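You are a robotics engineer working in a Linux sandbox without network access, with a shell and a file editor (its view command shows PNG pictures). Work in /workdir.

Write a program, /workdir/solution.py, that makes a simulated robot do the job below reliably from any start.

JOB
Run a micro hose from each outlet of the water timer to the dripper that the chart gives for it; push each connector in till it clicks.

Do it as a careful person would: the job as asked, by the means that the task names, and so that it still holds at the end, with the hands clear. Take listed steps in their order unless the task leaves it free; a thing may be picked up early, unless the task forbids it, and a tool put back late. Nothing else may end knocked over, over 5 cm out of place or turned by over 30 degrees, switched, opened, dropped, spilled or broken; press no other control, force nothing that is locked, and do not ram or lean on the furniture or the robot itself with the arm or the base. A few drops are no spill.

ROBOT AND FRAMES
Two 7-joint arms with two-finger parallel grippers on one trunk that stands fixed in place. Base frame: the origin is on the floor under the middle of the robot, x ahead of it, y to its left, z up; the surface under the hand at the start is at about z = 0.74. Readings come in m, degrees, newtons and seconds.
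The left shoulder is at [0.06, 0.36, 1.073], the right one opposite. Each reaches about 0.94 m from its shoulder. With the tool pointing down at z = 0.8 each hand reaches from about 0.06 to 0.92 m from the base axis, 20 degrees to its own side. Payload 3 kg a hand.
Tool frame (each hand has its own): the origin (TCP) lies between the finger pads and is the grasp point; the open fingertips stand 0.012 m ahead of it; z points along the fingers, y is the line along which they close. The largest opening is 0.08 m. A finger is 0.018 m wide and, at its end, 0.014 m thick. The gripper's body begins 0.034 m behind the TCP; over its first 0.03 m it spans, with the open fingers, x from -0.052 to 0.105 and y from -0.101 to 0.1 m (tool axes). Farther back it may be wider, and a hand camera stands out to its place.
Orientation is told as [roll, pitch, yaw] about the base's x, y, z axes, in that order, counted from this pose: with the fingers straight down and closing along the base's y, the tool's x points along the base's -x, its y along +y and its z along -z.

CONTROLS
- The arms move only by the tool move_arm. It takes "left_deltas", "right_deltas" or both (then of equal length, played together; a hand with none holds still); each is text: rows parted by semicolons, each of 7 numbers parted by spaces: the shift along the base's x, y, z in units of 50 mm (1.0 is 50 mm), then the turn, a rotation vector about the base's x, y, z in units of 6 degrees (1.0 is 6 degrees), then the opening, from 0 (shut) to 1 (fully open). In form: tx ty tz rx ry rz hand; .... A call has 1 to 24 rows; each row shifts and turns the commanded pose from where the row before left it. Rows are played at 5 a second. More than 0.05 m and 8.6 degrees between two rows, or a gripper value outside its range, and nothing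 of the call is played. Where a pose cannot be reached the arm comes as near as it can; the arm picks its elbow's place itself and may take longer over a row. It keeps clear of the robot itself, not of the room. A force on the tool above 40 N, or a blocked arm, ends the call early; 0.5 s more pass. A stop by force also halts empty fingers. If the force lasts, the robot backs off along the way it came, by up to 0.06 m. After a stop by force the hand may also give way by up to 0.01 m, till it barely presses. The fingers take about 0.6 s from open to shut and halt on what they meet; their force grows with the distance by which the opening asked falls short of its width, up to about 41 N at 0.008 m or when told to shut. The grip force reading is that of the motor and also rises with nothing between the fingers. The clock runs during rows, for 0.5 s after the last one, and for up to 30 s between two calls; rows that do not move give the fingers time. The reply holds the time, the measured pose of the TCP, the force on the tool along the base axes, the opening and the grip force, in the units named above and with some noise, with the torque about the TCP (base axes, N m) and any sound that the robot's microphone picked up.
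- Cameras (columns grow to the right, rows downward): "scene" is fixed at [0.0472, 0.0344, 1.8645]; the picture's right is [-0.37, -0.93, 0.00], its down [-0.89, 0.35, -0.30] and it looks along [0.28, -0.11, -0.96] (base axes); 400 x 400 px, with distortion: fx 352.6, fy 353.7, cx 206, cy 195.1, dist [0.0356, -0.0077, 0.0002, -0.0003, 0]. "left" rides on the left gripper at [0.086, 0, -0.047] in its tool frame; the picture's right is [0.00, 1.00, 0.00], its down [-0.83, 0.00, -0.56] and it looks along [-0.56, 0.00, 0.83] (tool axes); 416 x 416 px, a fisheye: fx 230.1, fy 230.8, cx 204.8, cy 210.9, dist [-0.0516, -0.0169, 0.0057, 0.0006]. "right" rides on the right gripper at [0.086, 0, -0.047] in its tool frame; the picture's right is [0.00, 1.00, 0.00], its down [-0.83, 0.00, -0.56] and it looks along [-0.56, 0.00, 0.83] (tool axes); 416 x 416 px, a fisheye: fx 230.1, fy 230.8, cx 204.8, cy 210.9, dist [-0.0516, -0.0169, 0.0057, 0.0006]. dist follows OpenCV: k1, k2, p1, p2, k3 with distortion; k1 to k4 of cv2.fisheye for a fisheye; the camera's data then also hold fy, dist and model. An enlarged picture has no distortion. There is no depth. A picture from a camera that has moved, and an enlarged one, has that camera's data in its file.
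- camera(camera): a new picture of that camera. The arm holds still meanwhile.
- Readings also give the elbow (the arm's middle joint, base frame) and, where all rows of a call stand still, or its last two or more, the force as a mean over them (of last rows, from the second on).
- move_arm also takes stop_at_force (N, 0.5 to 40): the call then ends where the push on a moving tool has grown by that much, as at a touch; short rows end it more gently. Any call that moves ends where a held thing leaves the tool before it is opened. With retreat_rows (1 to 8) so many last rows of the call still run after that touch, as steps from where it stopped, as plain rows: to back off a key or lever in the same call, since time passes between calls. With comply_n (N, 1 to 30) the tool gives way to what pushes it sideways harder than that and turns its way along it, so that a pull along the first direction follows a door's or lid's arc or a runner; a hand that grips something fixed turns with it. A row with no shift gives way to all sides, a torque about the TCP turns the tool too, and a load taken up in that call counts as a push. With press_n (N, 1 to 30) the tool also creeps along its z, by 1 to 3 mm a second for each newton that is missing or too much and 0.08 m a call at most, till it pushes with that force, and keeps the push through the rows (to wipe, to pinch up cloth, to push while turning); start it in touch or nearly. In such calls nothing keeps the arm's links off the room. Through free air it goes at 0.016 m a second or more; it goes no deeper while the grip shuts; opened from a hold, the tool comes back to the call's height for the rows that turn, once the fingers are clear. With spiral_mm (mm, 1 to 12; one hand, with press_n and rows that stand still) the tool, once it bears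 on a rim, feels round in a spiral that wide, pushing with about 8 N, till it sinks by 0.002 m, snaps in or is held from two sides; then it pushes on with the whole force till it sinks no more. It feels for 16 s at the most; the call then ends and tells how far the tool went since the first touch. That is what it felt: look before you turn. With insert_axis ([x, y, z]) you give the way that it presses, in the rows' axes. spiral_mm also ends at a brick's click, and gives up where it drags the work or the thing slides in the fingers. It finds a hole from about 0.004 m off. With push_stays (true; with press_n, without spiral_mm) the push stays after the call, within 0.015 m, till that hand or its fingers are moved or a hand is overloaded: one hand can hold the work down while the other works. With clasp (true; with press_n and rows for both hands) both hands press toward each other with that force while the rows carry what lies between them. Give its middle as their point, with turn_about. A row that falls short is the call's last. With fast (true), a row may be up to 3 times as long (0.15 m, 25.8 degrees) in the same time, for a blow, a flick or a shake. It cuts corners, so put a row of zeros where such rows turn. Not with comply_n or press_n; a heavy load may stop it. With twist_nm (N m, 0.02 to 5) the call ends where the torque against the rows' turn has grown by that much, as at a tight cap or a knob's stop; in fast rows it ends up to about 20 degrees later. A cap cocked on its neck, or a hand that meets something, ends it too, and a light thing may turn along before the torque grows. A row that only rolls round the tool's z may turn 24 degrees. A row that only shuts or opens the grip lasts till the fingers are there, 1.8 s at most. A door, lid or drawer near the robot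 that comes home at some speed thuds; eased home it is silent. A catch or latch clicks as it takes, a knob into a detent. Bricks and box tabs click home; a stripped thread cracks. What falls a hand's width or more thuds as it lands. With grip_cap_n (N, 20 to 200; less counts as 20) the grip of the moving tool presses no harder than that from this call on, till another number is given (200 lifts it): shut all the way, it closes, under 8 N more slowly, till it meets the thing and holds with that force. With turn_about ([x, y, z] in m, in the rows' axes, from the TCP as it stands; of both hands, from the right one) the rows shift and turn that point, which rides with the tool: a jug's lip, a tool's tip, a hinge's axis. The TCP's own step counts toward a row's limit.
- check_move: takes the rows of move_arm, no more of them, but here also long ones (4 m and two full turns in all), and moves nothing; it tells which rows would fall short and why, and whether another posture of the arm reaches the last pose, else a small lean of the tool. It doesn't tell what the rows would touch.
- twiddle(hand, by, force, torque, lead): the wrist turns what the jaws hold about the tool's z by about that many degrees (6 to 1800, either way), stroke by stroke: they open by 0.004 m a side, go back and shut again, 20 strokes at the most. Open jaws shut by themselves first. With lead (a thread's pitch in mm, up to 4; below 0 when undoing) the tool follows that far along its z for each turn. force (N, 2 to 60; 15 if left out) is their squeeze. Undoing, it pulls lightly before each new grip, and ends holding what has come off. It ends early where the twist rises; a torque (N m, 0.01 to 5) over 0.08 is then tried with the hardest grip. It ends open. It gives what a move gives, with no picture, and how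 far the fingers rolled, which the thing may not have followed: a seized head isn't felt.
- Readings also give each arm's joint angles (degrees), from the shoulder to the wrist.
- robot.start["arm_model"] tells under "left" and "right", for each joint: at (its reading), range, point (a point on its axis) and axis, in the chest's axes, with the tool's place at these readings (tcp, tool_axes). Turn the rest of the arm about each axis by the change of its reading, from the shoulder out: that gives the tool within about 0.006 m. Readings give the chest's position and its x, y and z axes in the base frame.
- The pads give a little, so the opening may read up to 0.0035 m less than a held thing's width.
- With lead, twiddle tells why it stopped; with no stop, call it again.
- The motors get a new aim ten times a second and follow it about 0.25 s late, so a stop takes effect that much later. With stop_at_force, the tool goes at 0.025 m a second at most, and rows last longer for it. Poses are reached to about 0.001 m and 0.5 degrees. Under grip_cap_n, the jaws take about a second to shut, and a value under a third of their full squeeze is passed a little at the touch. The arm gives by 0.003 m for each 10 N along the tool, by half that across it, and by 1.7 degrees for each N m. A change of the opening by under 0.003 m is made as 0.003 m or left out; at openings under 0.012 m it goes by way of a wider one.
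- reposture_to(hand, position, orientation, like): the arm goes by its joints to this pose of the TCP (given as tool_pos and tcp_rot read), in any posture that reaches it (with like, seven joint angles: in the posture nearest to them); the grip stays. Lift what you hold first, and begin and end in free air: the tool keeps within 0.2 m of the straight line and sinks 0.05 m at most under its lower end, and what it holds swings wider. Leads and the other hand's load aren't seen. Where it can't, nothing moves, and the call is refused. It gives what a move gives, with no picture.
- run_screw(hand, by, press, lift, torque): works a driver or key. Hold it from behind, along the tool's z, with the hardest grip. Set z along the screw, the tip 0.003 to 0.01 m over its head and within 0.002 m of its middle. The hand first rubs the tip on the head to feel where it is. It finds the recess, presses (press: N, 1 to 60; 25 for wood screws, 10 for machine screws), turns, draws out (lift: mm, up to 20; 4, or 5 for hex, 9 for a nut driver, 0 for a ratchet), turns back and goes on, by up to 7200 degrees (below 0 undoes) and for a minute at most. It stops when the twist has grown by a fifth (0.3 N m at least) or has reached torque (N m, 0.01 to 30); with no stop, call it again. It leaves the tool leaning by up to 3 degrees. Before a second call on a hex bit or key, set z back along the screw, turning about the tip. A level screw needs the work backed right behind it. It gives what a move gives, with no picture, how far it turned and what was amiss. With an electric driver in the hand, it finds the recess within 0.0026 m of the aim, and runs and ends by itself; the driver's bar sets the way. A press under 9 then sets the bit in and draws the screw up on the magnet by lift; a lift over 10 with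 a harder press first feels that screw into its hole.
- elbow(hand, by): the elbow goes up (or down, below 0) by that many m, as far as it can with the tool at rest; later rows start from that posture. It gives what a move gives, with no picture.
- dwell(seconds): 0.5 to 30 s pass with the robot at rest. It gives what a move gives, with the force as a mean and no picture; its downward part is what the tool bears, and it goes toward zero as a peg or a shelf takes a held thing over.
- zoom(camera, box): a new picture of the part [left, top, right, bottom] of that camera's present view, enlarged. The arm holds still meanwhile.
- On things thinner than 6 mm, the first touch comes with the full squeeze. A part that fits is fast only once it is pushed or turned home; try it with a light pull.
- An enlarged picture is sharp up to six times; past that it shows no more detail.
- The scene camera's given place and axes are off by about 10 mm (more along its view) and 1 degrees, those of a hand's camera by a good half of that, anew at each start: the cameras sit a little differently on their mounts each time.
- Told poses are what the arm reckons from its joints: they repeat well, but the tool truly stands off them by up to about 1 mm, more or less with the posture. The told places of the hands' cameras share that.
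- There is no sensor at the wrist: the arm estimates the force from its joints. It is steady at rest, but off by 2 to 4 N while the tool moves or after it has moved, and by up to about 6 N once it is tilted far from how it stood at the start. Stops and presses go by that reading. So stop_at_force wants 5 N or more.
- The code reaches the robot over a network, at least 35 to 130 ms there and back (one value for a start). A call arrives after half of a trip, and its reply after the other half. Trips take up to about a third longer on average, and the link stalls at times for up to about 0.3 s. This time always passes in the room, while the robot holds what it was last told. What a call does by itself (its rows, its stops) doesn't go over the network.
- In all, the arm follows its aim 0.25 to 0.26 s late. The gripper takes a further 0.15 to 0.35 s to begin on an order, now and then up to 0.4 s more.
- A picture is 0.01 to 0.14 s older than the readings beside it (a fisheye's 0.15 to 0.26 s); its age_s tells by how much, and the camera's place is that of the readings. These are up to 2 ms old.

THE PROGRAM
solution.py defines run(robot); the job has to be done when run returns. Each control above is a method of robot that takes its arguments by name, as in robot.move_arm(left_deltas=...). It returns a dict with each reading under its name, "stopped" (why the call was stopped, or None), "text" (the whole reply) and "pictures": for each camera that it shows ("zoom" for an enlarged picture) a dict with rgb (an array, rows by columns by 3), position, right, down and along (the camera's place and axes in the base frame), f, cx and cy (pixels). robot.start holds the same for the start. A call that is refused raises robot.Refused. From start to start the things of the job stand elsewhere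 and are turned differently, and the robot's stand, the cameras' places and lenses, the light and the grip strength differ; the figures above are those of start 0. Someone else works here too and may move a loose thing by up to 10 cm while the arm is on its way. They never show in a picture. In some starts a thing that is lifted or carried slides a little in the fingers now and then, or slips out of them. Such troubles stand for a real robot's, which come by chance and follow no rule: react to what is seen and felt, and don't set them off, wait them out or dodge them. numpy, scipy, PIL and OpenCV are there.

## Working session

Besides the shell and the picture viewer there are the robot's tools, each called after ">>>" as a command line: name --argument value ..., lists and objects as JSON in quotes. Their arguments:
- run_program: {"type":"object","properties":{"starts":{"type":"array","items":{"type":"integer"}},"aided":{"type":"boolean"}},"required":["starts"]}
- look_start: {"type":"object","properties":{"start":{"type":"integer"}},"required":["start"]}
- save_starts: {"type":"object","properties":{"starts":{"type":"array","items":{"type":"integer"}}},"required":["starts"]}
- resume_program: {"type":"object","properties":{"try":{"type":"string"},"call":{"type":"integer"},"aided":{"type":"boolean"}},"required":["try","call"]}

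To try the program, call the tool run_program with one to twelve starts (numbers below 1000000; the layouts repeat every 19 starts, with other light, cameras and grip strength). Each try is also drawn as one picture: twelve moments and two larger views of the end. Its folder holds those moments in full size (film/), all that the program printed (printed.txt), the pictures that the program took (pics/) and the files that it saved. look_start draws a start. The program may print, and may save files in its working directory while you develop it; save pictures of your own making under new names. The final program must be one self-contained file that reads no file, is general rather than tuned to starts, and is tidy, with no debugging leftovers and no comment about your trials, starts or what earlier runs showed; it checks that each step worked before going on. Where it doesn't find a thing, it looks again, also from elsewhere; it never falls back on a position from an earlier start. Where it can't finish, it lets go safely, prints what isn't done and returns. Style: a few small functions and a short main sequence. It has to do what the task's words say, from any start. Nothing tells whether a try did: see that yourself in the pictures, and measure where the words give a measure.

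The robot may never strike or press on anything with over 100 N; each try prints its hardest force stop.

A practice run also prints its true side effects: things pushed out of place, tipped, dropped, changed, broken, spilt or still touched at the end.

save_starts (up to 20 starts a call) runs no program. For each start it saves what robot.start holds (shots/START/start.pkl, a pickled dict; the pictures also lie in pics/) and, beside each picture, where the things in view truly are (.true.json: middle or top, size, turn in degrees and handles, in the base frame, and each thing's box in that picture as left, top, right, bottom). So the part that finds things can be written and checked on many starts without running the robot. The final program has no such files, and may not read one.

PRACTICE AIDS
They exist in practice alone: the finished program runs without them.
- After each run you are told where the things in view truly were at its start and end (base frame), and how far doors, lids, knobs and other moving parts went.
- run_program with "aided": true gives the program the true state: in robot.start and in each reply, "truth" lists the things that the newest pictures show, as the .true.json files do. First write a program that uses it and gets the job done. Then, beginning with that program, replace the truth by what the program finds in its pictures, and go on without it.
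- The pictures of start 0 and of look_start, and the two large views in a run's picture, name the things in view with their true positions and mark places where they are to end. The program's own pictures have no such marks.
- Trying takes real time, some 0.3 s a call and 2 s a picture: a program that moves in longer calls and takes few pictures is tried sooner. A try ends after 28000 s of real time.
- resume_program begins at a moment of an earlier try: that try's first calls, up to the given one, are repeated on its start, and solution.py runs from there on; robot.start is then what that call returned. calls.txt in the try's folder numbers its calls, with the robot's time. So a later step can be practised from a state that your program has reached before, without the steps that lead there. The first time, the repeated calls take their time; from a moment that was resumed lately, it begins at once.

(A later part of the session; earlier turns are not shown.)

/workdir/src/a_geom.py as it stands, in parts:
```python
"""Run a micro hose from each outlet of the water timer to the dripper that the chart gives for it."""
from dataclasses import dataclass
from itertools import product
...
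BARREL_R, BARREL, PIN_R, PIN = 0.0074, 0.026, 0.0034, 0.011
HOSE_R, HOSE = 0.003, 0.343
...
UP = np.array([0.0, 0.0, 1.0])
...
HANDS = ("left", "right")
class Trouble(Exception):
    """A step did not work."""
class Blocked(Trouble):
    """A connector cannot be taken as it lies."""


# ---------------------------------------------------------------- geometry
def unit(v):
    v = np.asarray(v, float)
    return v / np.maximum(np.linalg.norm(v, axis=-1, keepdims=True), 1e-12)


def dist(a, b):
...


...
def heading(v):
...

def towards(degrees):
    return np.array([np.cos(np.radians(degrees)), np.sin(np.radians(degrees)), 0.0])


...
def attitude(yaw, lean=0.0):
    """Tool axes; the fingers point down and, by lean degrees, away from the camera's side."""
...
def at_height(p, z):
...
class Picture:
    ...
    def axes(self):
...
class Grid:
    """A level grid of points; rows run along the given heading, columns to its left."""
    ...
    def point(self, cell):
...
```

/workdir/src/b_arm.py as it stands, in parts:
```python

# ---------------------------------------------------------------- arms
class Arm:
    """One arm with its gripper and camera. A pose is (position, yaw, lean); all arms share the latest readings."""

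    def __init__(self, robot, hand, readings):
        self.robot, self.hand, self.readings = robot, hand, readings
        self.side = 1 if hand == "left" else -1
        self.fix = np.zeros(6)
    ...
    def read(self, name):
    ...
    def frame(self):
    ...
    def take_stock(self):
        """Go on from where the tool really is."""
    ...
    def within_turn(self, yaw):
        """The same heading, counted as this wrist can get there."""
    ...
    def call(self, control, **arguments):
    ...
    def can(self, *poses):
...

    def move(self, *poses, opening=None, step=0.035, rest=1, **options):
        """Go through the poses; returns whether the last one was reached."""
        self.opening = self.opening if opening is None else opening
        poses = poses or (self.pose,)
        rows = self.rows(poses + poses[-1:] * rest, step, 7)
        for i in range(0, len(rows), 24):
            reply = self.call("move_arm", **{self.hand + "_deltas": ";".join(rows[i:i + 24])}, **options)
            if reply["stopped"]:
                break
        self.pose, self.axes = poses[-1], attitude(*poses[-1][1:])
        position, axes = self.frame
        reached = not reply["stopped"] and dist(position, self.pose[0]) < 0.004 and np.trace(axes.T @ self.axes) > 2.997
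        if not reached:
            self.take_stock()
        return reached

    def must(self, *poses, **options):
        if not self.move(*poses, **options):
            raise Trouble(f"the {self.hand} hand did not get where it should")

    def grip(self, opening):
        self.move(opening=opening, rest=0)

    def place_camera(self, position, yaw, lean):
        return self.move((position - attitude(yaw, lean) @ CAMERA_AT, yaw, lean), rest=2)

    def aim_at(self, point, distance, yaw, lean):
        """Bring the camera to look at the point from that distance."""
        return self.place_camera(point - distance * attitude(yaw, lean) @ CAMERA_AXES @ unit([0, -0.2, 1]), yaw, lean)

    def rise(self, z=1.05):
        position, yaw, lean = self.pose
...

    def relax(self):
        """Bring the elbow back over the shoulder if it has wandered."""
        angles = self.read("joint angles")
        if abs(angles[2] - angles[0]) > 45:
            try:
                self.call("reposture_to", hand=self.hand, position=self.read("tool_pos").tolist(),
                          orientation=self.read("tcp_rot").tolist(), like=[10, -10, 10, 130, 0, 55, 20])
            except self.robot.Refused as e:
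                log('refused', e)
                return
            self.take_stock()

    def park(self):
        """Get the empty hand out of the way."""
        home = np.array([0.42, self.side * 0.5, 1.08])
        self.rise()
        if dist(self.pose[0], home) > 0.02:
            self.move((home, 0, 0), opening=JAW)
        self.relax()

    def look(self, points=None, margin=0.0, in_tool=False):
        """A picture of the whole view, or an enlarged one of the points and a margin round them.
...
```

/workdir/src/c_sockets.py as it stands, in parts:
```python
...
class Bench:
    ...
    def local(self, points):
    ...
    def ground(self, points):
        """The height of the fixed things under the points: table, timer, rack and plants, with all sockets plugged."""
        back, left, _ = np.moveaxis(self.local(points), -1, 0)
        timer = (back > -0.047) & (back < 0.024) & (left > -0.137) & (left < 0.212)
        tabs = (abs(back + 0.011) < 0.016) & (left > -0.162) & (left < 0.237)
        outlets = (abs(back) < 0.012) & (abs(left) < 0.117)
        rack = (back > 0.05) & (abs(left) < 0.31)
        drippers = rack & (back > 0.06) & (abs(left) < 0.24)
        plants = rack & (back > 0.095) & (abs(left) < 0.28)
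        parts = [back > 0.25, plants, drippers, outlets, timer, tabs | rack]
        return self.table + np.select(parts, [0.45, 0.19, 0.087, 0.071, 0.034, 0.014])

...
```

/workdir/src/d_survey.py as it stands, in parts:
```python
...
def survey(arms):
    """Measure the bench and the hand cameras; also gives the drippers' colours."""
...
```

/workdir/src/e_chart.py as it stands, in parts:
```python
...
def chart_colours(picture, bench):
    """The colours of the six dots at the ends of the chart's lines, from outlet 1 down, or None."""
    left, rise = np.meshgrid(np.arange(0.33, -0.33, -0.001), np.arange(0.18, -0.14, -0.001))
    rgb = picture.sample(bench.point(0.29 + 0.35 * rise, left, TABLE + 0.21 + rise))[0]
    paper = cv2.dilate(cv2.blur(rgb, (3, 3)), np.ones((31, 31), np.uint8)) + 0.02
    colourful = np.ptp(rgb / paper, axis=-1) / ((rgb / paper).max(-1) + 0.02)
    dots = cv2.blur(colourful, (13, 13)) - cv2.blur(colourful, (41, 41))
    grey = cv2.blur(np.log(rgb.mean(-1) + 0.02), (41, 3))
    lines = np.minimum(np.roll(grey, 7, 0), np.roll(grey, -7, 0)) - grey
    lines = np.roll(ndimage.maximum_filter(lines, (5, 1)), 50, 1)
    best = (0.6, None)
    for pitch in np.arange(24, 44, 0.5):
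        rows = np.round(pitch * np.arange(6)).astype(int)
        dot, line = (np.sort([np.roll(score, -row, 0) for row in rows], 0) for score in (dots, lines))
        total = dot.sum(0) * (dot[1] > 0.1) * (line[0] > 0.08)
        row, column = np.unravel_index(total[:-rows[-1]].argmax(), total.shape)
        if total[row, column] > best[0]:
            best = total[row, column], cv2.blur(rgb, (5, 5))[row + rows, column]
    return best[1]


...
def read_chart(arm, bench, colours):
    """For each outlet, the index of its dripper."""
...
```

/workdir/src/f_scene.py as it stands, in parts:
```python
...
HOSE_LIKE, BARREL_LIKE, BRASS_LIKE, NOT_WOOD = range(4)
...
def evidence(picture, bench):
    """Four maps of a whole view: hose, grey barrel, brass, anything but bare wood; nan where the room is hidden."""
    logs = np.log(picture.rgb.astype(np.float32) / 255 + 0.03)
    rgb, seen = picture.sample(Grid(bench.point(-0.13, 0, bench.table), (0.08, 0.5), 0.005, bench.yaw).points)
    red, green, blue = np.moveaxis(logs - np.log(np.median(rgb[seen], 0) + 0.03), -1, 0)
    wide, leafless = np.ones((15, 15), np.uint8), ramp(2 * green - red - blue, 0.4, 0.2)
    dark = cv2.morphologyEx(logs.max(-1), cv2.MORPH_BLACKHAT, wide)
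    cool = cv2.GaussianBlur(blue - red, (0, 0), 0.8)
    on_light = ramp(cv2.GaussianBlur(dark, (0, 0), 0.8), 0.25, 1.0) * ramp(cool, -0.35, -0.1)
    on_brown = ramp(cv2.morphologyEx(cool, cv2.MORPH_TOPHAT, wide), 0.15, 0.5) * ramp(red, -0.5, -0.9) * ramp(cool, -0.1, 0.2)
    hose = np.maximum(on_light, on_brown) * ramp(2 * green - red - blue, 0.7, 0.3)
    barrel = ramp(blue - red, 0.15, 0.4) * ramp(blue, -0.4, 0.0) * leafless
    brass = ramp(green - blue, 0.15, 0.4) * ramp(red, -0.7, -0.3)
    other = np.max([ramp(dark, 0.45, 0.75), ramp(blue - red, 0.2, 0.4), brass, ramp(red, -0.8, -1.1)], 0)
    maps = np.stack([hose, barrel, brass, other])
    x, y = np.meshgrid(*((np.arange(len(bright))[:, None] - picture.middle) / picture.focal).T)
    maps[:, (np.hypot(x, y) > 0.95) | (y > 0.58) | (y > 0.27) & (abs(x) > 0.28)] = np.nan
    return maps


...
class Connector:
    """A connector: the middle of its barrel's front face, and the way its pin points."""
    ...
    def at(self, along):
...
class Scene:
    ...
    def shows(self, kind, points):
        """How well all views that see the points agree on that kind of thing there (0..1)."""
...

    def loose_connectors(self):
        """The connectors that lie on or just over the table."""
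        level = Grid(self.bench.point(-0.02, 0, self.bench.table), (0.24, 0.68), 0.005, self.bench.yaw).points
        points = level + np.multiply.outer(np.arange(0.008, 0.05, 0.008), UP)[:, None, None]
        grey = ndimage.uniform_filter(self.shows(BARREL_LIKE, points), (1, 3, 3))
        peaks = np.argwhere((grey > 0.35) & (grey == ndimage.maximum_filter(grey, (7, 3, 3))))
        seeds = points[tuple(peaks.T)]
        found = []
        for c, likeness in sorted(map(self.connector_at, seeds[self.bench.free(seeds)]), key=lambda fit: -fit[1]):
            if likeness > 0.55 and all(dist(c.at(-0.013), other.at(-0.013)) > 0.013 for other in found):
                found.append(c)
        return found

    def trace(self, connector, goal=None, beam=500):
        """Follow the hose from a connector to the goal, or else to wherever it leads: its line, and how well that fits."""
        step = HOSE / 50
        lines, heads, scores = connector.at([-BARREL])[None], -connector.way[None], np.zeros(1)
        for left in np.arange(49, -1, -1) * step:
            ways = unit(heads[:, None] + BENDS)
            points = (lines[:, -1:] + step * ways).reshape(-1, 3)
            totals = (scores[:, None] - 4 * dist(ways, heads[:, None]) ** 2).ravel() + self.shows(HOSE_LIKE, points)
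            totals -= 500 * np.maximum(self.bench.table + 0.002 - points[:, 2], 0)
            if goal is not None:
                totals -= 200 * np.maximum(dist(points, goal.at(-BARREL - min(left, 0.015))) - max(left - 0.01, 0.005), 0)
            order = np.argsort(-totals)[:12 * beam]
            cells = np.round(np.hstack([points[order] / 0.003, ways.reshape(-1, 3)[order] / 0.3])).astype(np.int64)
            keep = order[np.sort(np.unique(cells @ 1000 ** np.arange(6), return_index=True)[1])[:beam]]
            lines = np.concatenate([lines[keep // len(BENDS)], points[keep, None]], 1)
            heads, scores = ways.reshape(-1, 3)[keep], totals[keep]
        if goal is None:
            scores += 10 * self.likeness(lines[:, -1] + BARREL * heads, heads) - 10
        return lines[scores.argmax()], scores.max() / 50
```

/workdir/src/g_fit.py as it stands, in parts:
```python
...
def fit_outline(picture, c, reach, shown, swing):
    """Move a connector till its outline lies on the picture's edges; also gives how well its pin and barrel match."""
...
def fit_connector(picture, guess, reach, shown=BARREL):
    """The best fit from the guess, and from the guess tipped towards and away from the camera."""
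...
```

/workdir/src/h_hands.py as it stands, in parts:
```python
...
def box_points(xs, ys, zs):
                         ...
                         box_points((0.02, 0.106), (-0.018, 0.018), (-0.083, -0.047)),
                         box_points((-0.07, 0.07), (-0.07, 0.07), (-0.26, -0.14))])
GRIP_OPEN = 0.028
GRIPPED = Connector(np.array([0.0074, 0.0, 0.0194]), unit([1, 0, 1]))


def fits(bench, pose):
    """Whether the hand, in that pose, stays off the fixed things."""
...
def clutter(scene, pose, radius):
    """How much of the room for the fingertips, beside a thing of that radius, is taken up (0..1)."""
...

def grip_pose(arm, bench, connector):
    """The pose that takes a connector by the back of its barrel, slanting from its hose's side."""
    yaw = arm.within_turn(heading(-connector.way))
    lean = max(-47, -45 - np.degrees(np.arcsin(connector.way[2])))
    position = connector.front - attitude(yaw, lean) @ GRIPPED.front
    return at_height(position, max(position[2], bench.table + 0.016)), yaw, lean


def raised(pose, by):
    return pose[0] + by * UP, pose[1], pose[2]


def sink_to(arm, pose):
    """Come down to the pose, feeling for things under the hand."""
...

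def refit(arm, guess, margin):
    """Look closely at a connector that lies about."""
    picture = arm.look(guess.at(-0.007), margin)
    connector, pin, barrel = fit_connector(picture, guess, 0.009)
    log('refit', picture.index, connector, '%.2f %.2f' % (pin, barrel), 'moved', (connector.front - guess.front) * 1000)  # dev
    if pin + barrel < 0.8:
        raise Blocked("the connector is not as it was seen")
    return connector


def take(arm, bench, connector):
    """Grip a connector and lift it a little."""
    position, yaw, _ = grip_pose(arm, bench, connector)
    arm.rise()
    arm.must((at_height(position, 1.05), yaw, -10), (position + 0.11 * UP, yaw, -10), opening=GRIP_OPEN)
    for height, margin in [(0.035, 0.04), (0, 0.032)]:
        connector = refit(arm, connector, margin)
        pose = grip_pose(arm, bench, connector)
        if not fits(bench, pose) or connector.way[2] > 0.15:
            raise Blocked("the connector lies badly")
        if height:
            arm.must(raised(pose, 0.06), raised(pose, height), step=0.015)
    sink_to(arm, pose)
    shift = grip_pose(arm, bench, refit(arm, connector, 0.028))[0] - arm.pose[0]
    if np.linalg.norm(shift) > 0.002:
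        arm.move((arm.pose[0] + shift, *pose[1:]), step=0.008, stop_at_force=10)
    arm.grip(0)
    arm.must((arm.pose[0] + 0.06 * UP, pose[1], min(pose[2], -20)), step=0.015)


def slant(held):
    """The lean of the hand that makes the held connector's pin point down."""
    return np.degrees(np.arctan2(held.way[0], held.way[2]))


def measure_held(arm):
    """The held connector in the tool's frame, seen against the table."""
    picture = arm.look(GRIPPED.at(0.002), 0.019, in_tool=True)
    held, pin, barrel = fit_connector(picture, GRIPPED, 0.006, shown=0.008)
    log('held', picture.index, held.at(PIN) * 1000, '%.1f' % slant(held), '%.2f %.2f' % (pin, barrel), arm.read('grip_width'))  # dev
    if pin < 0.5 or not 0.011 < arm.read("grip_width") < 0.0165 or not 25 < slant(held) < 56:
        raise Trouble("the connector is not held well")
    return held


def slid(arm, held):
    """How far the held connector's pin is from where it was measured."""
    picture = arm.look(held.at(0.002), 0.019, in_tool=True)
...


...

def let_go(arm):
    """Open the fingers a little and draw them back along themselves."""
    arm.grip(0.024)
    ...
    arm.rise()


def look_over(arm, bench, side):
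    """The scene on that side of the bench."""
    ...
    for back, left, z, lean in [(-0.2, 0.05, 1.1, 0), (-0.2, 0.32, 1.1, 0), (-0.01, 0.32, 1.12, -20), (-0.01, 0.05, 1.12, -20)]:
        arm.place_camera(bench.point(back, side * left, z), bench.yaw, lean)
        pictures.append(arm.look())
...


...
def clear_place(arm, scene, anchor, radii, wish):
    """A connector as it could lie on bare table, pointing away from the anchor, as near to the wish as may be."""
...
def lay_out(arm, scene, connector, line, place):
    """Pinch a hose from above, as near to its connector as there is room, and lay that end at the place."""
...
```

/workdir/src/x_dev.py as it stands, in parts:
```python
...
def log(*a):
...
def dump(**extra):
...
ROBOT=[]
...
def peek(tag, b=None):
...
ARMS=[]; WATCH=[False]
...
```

View /workdir/v/a.png

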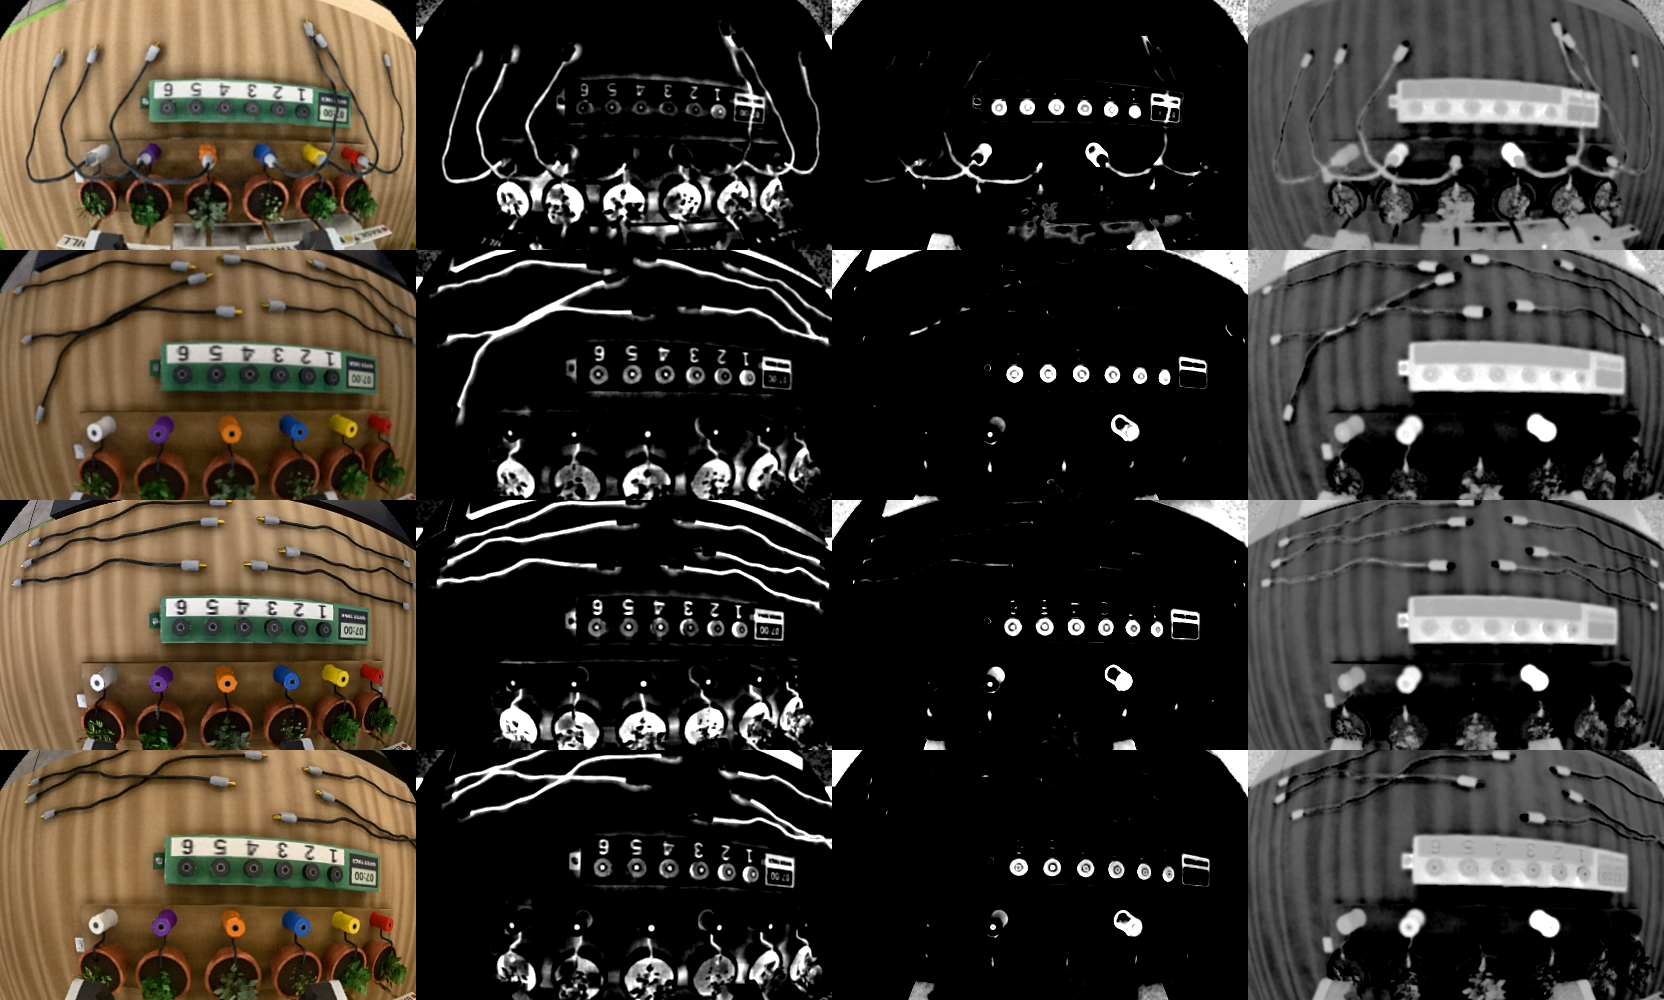

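```bash
cd /workdir && sed -i 's/np.arange(len(bright))/np.arange(len(logs))/' src/f_scene.py && python t17.py
```

```text
[107, 108, 109, 110] (1, 2, 3, 4, 5)
  [-0.1158 -0.2446  0.7525] -9.00 -5.88  0.13  0.69 -0.76 free 0.52 [ 0.0686 -0.1356  0.8262]
  [-0.1688  0.1329  0.7459] -1.06  0.50  0.13 -7.28 -9.00 free 0.35 [0.0684 0.0404 0.8286]
  [-0.1232 -0.3242  0.7522] -9.00 -9.00 -4.53  0.17  0.60 free 0.44 [ 0.0707 -0.2267  0.8225]
  [-0.1031 -0.1307  0.7476] -2.48 -0.26  0.61 -0.67 -1.26 free 0.46 [ 0.0679 -0.0438  0.8254]
  [-0.1489  0.1505  0.7532]  0.48  0.17  0.04 -11.46 -9.00 free 0.39 [0.0676 0.1303 0.8226]
10.386287450790405
[50, 51, 52, 53] (0, 1)
  [-0.0706  0.0236  0.7506]  0.01 -0.49 free 0.82 [-0.1038  0.3743  0.75  ]
  [-0.1578  0.2257  0.7521] -0.94  0.66 free 0.54 [0.0723 0.1345 0.826 ]
  [-0.1483  0.0173  0.745 ]  0.22  0.26 free 0.82 [-0.1026  0.3803  0.7454]
  [-0.1341  0.4092  0.7441]  0.20 -1.04 free 0.61 [-0.1467  0.0481  0.7501]
  [-0.097   0.4026  0.7446]  0.45  0.10 free 0.85 [-0.0799  0.0492  0.7478]
  [-0.1529  0.3096  0.7516]  0.60  0.11 free 0.49 [0.0697 0.2231 0.8234]
  [-0.1176 -0.0013  0.7511] -8.33 -1.83 free 0.61 [-0.0968 -0.363   0.7471]
  [-0.1486 -0.0544  0.7514] -22.87 -8.10 free 0.54 [-0.1524 -0.4168  0.7423]
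10.43867564201355
[89, 90, 91, 92] (1, 2, 4, 5)
  [-0.1154 -0.2444  0.7523] -9.00 -5.80  0.64 -0.74 free 0.46 [ 0.0686 -0.1354  0.8271]
  [-0.1456  0.0181  0.7526]  0.24  0.19 -3.38 -16.30 free 0.47 [-0.1399  0.3793  0.7436]
  [-0.1218 -0.3254  0.7499] -9.00 -9.00  0.15  0.60 free 0.42 [ 0.0707 -0.227   0.8235]
  [-0.1514  0.1977  0.7512]  0.50  0.18 -9.00 -9.00 free 0.39 [0.0618 0.122  0.8322]
  [-0.1564  0.1002  0.7527] -1.26  0.49 -1.10 -9.00 free 0.33 [0.065  0.0306 0.8535]
8.742506504058838
```

```bash
cd /workdir && python - <<'EOF'
p='src/b_arm.py'; s=open(p).read()
a=s.index('    def move('); b=s.index('    def must(')
s=s[:a]+'''    def move(self, *poses, opening=None, step=0.035, rest=1, **options):
        """Go through the poses; returns whether the last one was reached."""
        self.opening = self.opening if opening is None else opening
        poses = poses or (self.pose,)
        rows = self.rows(poses + poses[-1:] * rest, step, 7)
        for i in range(0, len(rows), 24):
            reply = self.call("move_arm", **{self.hand + "_deltas": ";".join(rows[i:i + 24])}, **options)
            if reply["stopped"]:
                break
        self.pose = poses[-1]
        self.take_stock()
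        aligned = np.trace(self.axes.T @ attitude(*poses[-1][1:])) > 2.997
        return not reply["stopped"] and dist(self.pose[0], poses[-1][0]) < 0.004 and aligned

'''+s[b:]
a=s.index('    def grip('); b=s.index('    def place_camera(')
s=s[:a]+'''    def grip(self, opening):
        self.move(opening=opening, rest=0)

    def press(self, force, rows, **options):
        """Push straight down with that force; returns whether something clicked."""
        still = {self.hand + "_deltas": ";".join(["0 0 0 0 0 0 0"] * rows)}
        reply = self.call("move_arm", **still, press_n=force, insert_axis=[0, 0, -1], **options)
        self.take_stock()
        return "snap" in str(reply.get("heard"))

'''+s[b:]
a=s.index('    def relax('); b=s.index('    def park(')
s=s[:a]+'''    def reposture(self, like):
        """Swing the elbow round, to the same pose with the joints nearest to these."""
        with suppress(self.robot.Refused):
            self.call("reposture_to", hand=self.hand, position=self.read("tool_pos").tolist(),
                      orientation=self.read("tcp_rot").tolist(), like=like)
        self.take_stock()

    def relax(self):
        """Bring the elbow back over the shoulder if it has wandered."""
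        angles = self.read("joint angles")
        if abs(angles[2] - angles[0]) > 45:
            self.reposture(ELBOW_UP)

'''+s[b:]
s=s.replace('''# ---------------------------------------------------------------- arms
''','''# ---------------------------------------------------------------- arms
ELBOW_UP = [10, -10, 10, 130, 0, 55, 20]
ELBOW_IN = [-80, -65, 118, 135, 100, 40, -50]
ELBOW_OUT = [-35, 50, 65, 135, -100, 45, 100]


''')
open(p,'w').write(s)
p='src/a_geom.py'; s=open(p).read()
s=s.replace("from dataclasses import","from contextlib import suppress\nfrom dataclasses import"); open(p,'w').write(s)
p='src/c_sockets.py'; s=open(p).read()
s=s.replace('''        plants = rack & (back > 0.095) & (abs(left) < 0.28)
        parts = [back > 0.25, plants, drippers, outlets, timer, tabs | rack]
        return self.table + np.select(parts, [0.45, 0.19, 0.087, 0.071, 0.034, 0.014])''','''        plants, labels = ((back > limit) & (abs(left) < 0.28) for limit in (0.095, 0.15))
        parts = [back > 0.25, labels, plants, drippers, outlets, timer, tabs | rack]
        return self.table + np.select(parts, [0.45, 0.19, 0.13, 0.087, 0.071, 0.034, 0.014])''')
open(p,'w').write(s)
p='src/f_scene.py'; s=open(p).read()
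a=s.index('    def loose_connectors('); b=s.index('    def trace(')
s=s[:a]+'''    def loose_connectors(self):
        """The connectors that lie or hang about, outside the sockets."""
        level = Grid(self.bench.point(-0.02, 0, self.bench.table), (0.24, 0.68), 0.005, self.bench.yaw).points
        points = level + np.multiply.outer(np.arange(0.008, 0.09, 0.008), UP)[:, None, None]
        grey = ndimage.uniform_filter(self.shows(BARREL_LIKE, points), (1, 3, 3))
        seeds = points[(grey > 0.35) & (grey == ndimage.maximum_filter(grey, (7, 3, 3)))]
        taken = [socket + 0.013 * UP for socket in (*self.bench.outlets, *self.bench.drippers)]
        found = []
        for c, likeness in sorted(map(self.connector_at, seeds), key=lambda fit: -fit[1]):
            if likeness > 0.5 and dist(taken, c.at(-0.013)).min() > 0.013:
                taken.append(c.at(-0.013))
                found.append(c)
        return found

'''+s[b:]
open(p,'w').write(s)

p='src/h_hands.py'; s=open(p).read()
s=s.replace("box_points((-0.07, 0.07), (-0.07, 0.07), (-0.26, -0.14))","box_points((-0.055, 0.055), (-0.055, 0.055), (-0.26, -0.1))")
a=s.index('def refit('); b=s.index('def slant(')
s=s[:a]+'''def refit(arm, guess, margin):
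    """Look closely at a connector that lies about."""
    picture = arm.look(guess.at(-0.007), margin)
    connector, pin, barrel = fit_connector(picture, guess, 0.009)
    log('refit', picture.index, connector, '%.2f %.2f' % (pin, barrel), 'moved', (connector.front - guess.front) * 1000)  # dev
    if pin + barrel < 0.8:
        raise Unseen("the connector is not as it was seen")
    return connector


def take(arm, bench, connector):
    """Grip a connector; returns the pose in which it was gripped."""
    position, yaw, _ = grip_pose(arm, bench, connector)
    arm.rise()
    arm.must((at_height(position, 1.05), yaw, -10), (position + 0.11 * UP, yaw, -10), opening=GRIP_OPEN)
    connector = refit(arm, connector, 0.04)
    lean = max(-46, -45 - pitch(connector.way))
    pose = grip_pose(arm, bench, connector, lean)
    if not fits(bench, pose) or pitch(connector.way) > 8:
        raise Blocked("the connector lies badly")
    arm.must(raised(pose, 0.06), raised(pose, 0.03), step=0.015)
    connector = refit(arm, connector, 0.032)
    sink_to(arm, grip_pose(arm, bench, connector, lean))
    position = grip_pose(arm, bench, refit(arm, connector, 0.028), lean)[0]
    if dist(position, arm.pose[0]) > 0.002:
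        arm.move((position, *arm.pose[1:]), step=0.008, stop_at_force=10)
    arm.grip(0)
    return arm.pose


'''+s[b:]
a=s.index('def grip_pose('); b=s.index('def raised(')
s=s[:a]+'''def grip_pose(arm, bench, connector, lean=-45):
    """The pose that takes a connector by the back of its barrel, slanting from its hose's side."""
    yaw = arm.within_turn(heading(-connector.way))
    position = connector.front - attitude(yaw, lean) @ GRIPPED.front
    return at_height(position, max(position[2], bench.table + 0.016)), yaw, lean


'''+s[b:]
a=s.index('def slid('); b=s.index('def let_go(')
s=s[:a]+'''def follow_held(arm, held):
    """The held connector again, from its pin alone, in case it has slid in the fingers."""
    picture = arm.look(held.at(0.002), 0.019, in_tool=True)
    now, pin, _ = fit_outline(picture, held, 0.005, 0.001, 0.01)
    sight_line = unit(held.front - picture.position)
    shift = now.front - held.front
    log('slid', picture.index, shift @ picture.axes * 1000, '%.2f' % pin, arm.read('grip_width'))  # dev
    shift -= np.clip(shift @ sight_line, -0.005, 0.005) * sight_line
    if pin < 0.4 or not holds(arm) or (held.front + shift) @ held.way < 0.0145:
        raise Trouble("the connector has slid in the fingers")
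    return Connector(held.front + shift, held.way)


def plug_pose(held, socket, yaw):
    """The pose that sets the held connector's pin upright on the socket."""
    lean = min(slant(held), 47)
    return socket - attitude(yaw, lean) @ (held.at(PIN) * [1, 0, 1]), yaw, lean


def hover(arm, pose):
    """Go on to just over the pose, in a posture that leaves the wrist room for the push."""
    start = arm.pose
    for like in (ELBOW_IN, ELBOW_OUT, None):
        if arm.move(raised(pose, 0.03), step=0.02) and arm.can((pose[0] - 0.02 * UP, pose[1], pose[2] + 3)):
            return
        arm.must(start, step=0.02)
        log('posture', like)  # dev
        if like:
            arm.reposture(like)
    raise Trouble("the socket is out of reach")


def push_in(arm, pose):
    """Feel for the hole under the pin and press the connector home till it clicks."""
    arm.must(raised(pose, 0.003), step=0.01)
    clicked = arm.press(10, 3, spiral_mm=4)
    log('sunk', (pose[0] - arm.pose[0]) * 1000, '%.1f' % (arm.pose[2] - pose[2]), clicked)  # dev
    if not clicked and 0.002 < pose[0][2] - arm.pose[0][2] < PIN + 0.002:
        clicked = arm.press(29, 6)
        log('pushed', (pose[0] - arm.pose[0]) * 1000, '%.1f' % (arm.pose[2] - pose[2]), clicked, arm.read('force'))  # dev
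    arm.look(pose[0] + attitude(*pose[1:]) @ GRIPPED.at(PIN), 0.02)  # dev
    if not clicked:
        arm.move(raised(arm.pose, 0.03), step=0.005)
        raise Trouble("the connector did not click")


'''+s[b:]
s=s.replace('''def measure_held(arm):
    """The held connector in the tool's frame, seen against the table."""
''','''def holds(arm):
    return 0.0105 < arm.read("grip_width") < 0.0165


def measure_held(arm):
    """Lift the gripped connector a little and see, against the table, where it is in the tool's frame."""
    position, yaw, lean = arm.pose
    arm.must((position + 0.06 * UP, yaw, min(lean, -20)), step=0.015)
''').replace('''not 0.011 < arm.read("grip_width") < 0.0165 or not 25 < slant(held) < 56''','''not holds(arm) or not 25 < slant(held) < 55''')
s=s.replace('''        arm.place_camera(bench.point(back, side * left, z), bench.yaw, lean)''','''        arm.place_camera(bench.point(back, side * left, z) + RANDOM.uniform(-0.015, 0.015, 3), bench.yaw, lean)''')
s=s.replace("GRIP_OPEN = 0.028\n","GRIP_OPEN = 0.028\nRANDOM = np.random.default_rng(0)\n")
open(p,'w').write(s)
p='src/a_geom.py'; s=open(p).read()
s=s.replace('''def towards(''','''def pitch(v):
    return np.degrees(np.arcsin(v[2]))


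def towards(''').replace('''    """A connector cannot be taken as it lies."""
''','''    """A connector cannot be taken as it lies."""


class Unseen(Trouble):
    """A connector is not found where it was."""
''')
open(p,'w').write(s)
p='src/e_chart.py'; s=open(p).read()
s=s.replace("for pitch in np.arange(24","for spacing in np.arange(24").replace("np.round(pitch *","np.round(spacing *"); open(p,'w').write(s)
EOF
cat > src/i_job.py <<'EOF'


# ---------------------------------------------------------------- the job
def seat(socket):
    """A connector as it sits in the socket."""
    return Connector(socket, -UP)


def tie(scene, connector, socket):
    """The line of a hose from the connector to the socket, and how well the pictures bear it out."""
    return scene.trace(connector, seat(socket)) if dist(connector.front, socket) < HOSE + 0.03 else (None, -1)


def bother(arm, scene, connector):
    """How hard it is to take a connector where it lies; from 1 on it cannot be done."""
    pose = grip_pose(arm, scene.bench, connector, max(-45, -45 - pitch(connector.way)))
    return 8 * clutter(scene, pose, BARREL_R) + (not fits(scene.bench, pose) or not arm.can(pose))


def loose_end(arm, scene, plugged):
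    """The handiest end of a hose that is not plugged in anywhere, and that hose's line."""
    def cost(c):
        back, left, _ = scene.bench.local(c.front)
        log('end', scene.bench.local(c.front), c.way, '%.2f' % bother(arm, scene, c))  # dev
        return np.clip(bother(arm, scene, c), 0.3, 1) - 2 * arm.side * left + 2 * (arm.side * c.way[1] < -0.5)

    for connector in sorted(scene.loose_connectors(), key=cost):
        line, score = scene.trace(connector)
        log('traced', scene.bench.local(connector.front), scene.bench.local(line[-1]), '%.2f' % score)  # dev
        if score > 0.3 and all(tie(scene, connector, socket)[1] < score for socket in plugged):
            return connector, line
    raise Trouble("no loose hose is in view")


def tail_end(arm, scene, source, others):
    """The free end of the hose that is plugged into the source, and that hose's line."""
    ties = [(c, *tie(scene, c, source)) for c in scene.loose_connectors()]
    log('ties', *['%s %.2f' % (scene.bench.local(c.front), s) for c, _, s in ties if s > -1])  # dev
    for connector, line, score in sorted(ties, key=lambda t: -t[2])[:1]:
        if score > 0.25 and all(tie(scene, connector, other)[1] < score for other in others):
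            return connector, line
    raise Trouble("the free end of a hose is not in view")


def fetch(arm, scene, connector, line, anchor, radii):
    """Grip the connector. One that lies badly is laid out at a distance from the anchor, for the next attempt."""
    try:
        if bother(arm, scene, connector) >= 1:
            raise Blocked("there is no room to take the connector")
        return take(arm, scene.bench, connector)
    except Blocked as e:
        log('blocked', e)  # dev
        lay_out(arm, scene, connector, line, clear_place(arm, scene, anchor, radii, connector.front))
        raise


def deliver(arm, bench, way, socket):
    """Carry the gripped connector along the way and plug it into the socket; if that fails, put it back."""
    home = arm.pose
    try:
        held = measure_held(arm)
        arm.must(*way, step=0.025)
        peek('near')  # dev
        hover(arm, plug_pose(held, socket, bench.yaw))
        push_in(arm, plug_pose(follow_held(arm, held), socket, bench.yaw))
    except Trouble:
        if holds(arm):
            arm.rise(0.95)
            arm.move((at_height(home[0], 0.95), *home[1:]), raised(home, 0.025), step=0.025)
            arm.move(raised(home, 0.003), step=0.008, stop_at_force=10)
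        raise
    let_go(arm)
    peek('plugged')  # dev


def plug_first_end(arm, bench, socket, plugged):
    """Let a loose hose hang from the hand, trail its far end onto clear table and plug the held end in."""
    scene = look_over(arm, bench, arm.side)
    connector, line = loose_end(arm, scene, plugged)
    wish = socket + 0.27 * towards(bench.yaw + arm.side * (155 - 270 * abs(bench.local(socket)[1])))
    tail = clear_place(arm, scene, socket, [0.27], wish)
    log('tail to', bench.local(tail.front))  # dev
    position, yaw, _ = fetch(arm, scene, connector, line, line[-1], [0.37, 0.42, 0.47])
    out = bench.yaw + 30 * arm.side
    over = tail.front - 0.05 * towards(out)
    deliver(arm, bench, [(at_height(position, 0.95), yaw, -30), (at_height(position, 1.14), yaw, 0),
                         (at_height(over, 1.14), out, 0), (at_height(over, 1.06), out, 0),
                         (at_height(socket + 0.06 * tail.way, 0.93), bench.yaw, 20)], socket)


def plug_second_end(arm, bench, source, socket, others):
    """Plug the free end of the hose that comes from the source into the socket."""
    scene = look_over(arm, bench, arm.side)
    connector, line = tail_end(arm, scene, source, others)
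    position, yaw, _ = fetch(arm, scene, connector, line, source, [0.26])
    inward = at_height(source + 0.2 * unit(at_height(position - source, 0)), 0.97)
    before = at_height(source - 0.19 * towards(bench.yaw), 0.97)
    deliver(arm, bench, [(inward, yaw, -10), (before, bench.yaw, 0),
                         (at_height(socket - 0.07 * towards(bench.yaw), 0.92), bench.yaw, 20)], socket)


def insist(step, arm, *arguments):
    """Repeat a step till it has worked."""
    for _ in range(6):
        try:
            return step(arm, *arguments)
        except Trouble as trouble:
            last = trouble
            print(SECTION[0], trouble)  # dev
            log('TROUBLE', trouble); peek('trouble')  # dev
            arm.grip(GRIP_OPEN)
    raise last
EOF
cat >> src/x_dev.py <<'EOF'
SECTION=['']
def section(s): SECTION[0]=s; log('===',s)
EOF
cat > e7.py <<'EOF'
def run(robot):
  X={}; ROBOT.append(robot)
  try:
    readings=dict(robot.start); arms=[Arm(robot,h,readings) for h in HANDS]; L,R=arms; ARMS[:]=arms
    b,col=survey(arms); X.update(S=np.vstack([b.outlets,b.drippers]),fix={'left':L.fix,'right':R.fix})
    chart=read_chart(L,b,col); log('chart',chart)
    plugged=[]
    for arm,ks in((L,(0,1,2)),(R,(5,4,3))):
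        for k in ks:
            section('D%d'%k); insist(plug_first_end,arm,b,b.drippers[k],plugged); plugged.append(b.drippers[k])
        arm.park()
    order=[2,3,1,4,0,5]
    for i,k in enumerate(order):
        arm=arms[k>2]; section('O%d'%k); insist(plug_second_end,arm,b,b.drippers[k],b.outlets[list(chart).index(k)],b.drippers[order[i+1:]]); arm.park()
    peek('end'); look_over(L,b,1); L.park(); look_over(R,b,-1); R.park()
  except Trouble as e: print('gave up',e)
  finally: dump(**X)
EOF
sh mk.sh e7.py; python -c "import solution"; python t17.py | head -30
```

```text
[107, 108, 109, 110] (1, 2, 3, 4, 5)
  [-0.1158 -0.2446  0.7525] -9.00 -5.88  0.13  0.69 -0.76 free 0.52 [ 0.0686 -0.1356  0.8262]
  [-0.1688  0.1329  0.7459] -1.06  0.50  0.13 -7.28 -9.00 free 0.35 [0.0684 0.0404 0.8286]
  [-0.1232 -0.3242  0.7522] -9.00 -9.00 -4.53  0.17  0.60 free 0.44 [ 0.0707 -0.2267  0.8225]
  [-0.1031 -0.1307  0.7476] -2.48 -0.26  0.61 -0.67 -1.26 free 0.46 [ 0.0679 -0.0438  0.8254]
  [-0.1489  0.1505  0.7532]  0.48  0.17  0.04 -11.46 -9.00 free 0.39 [0.0676 0.1303 0.8226]
  [-0.1573  0.3504  0.752 ]  0.16 -9.00 -9.00 -9.00 -9.00 free 0.17 [-0.0606  0.1279  0.9528]
11.307345628738403
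[50, 51, 52, 53] (0, 1)
  [-0.0706  0.0236  0.7506]  0.01 -0.49 free 0.82 [-0.1038  0.3743  0.75  ]
  [-0.1578  0.2257  0.7521] -0.94  0.66 free 0.54 [0.0723 0.1345 0.826 ]
  [-0.1483  0.0173  0.745 ]  0.22  0.26 free 0.82 [-0.1026  0.3803  0.7454]
  [-0.1341  0.4092  0.7441]  0.20 -1.04 free 0.61 [-0.1467  0.0481  0.7501]
  [-0.097   0.4026  0.7446]  0.45  0.10 free 0.85 [-0.0799  0.0492  0.7478]
  [-0.1529  0.3096  0.7516]  0.60  0.11 free 0.49 [0.0697 0.2231 0.8234]
  [-0.1176 -0.0013  0.7511] -8.33 -1.83 free 0.61 [-0.0968 -0.363   0.7471]
  [-0.1486 -0.0544  0.7514] -22.87 -8.10 free 0.54 [-0.1524 -0.4168  0.7423]
10.368687391281128
[89, 90, 91, 92] (1, 2, 4, 5)
  [-0.1154 -0.2444  0.7523] -9.00 -5.80  0.64 -0.74 free 0.46 [ 0.0686 -0.1354  0.8271]
  [-0.1456  0.0181  0.7526]  0.24  0.19 -3.38 -16.30 free 0.47 [-0.1399  0.3793  0.7436]
  [-0.1218 -0.3254  0.7499] -9.00 -9.00  0.15  0.60 free 0.42 [ 0.0707 -0.227   0.8235]
  [-0.1514  0.1977  0.7512]  0.50  0.18 -9.00 -9.00 free 0.39 [0.0618 0.122  0.8322]
  [-0.1564  0.1002  0.7527] -1.26  0.49 -1.10 -9.00 free 0.33 [0.065  0.0306 0.8535]
7.982658863067627
```

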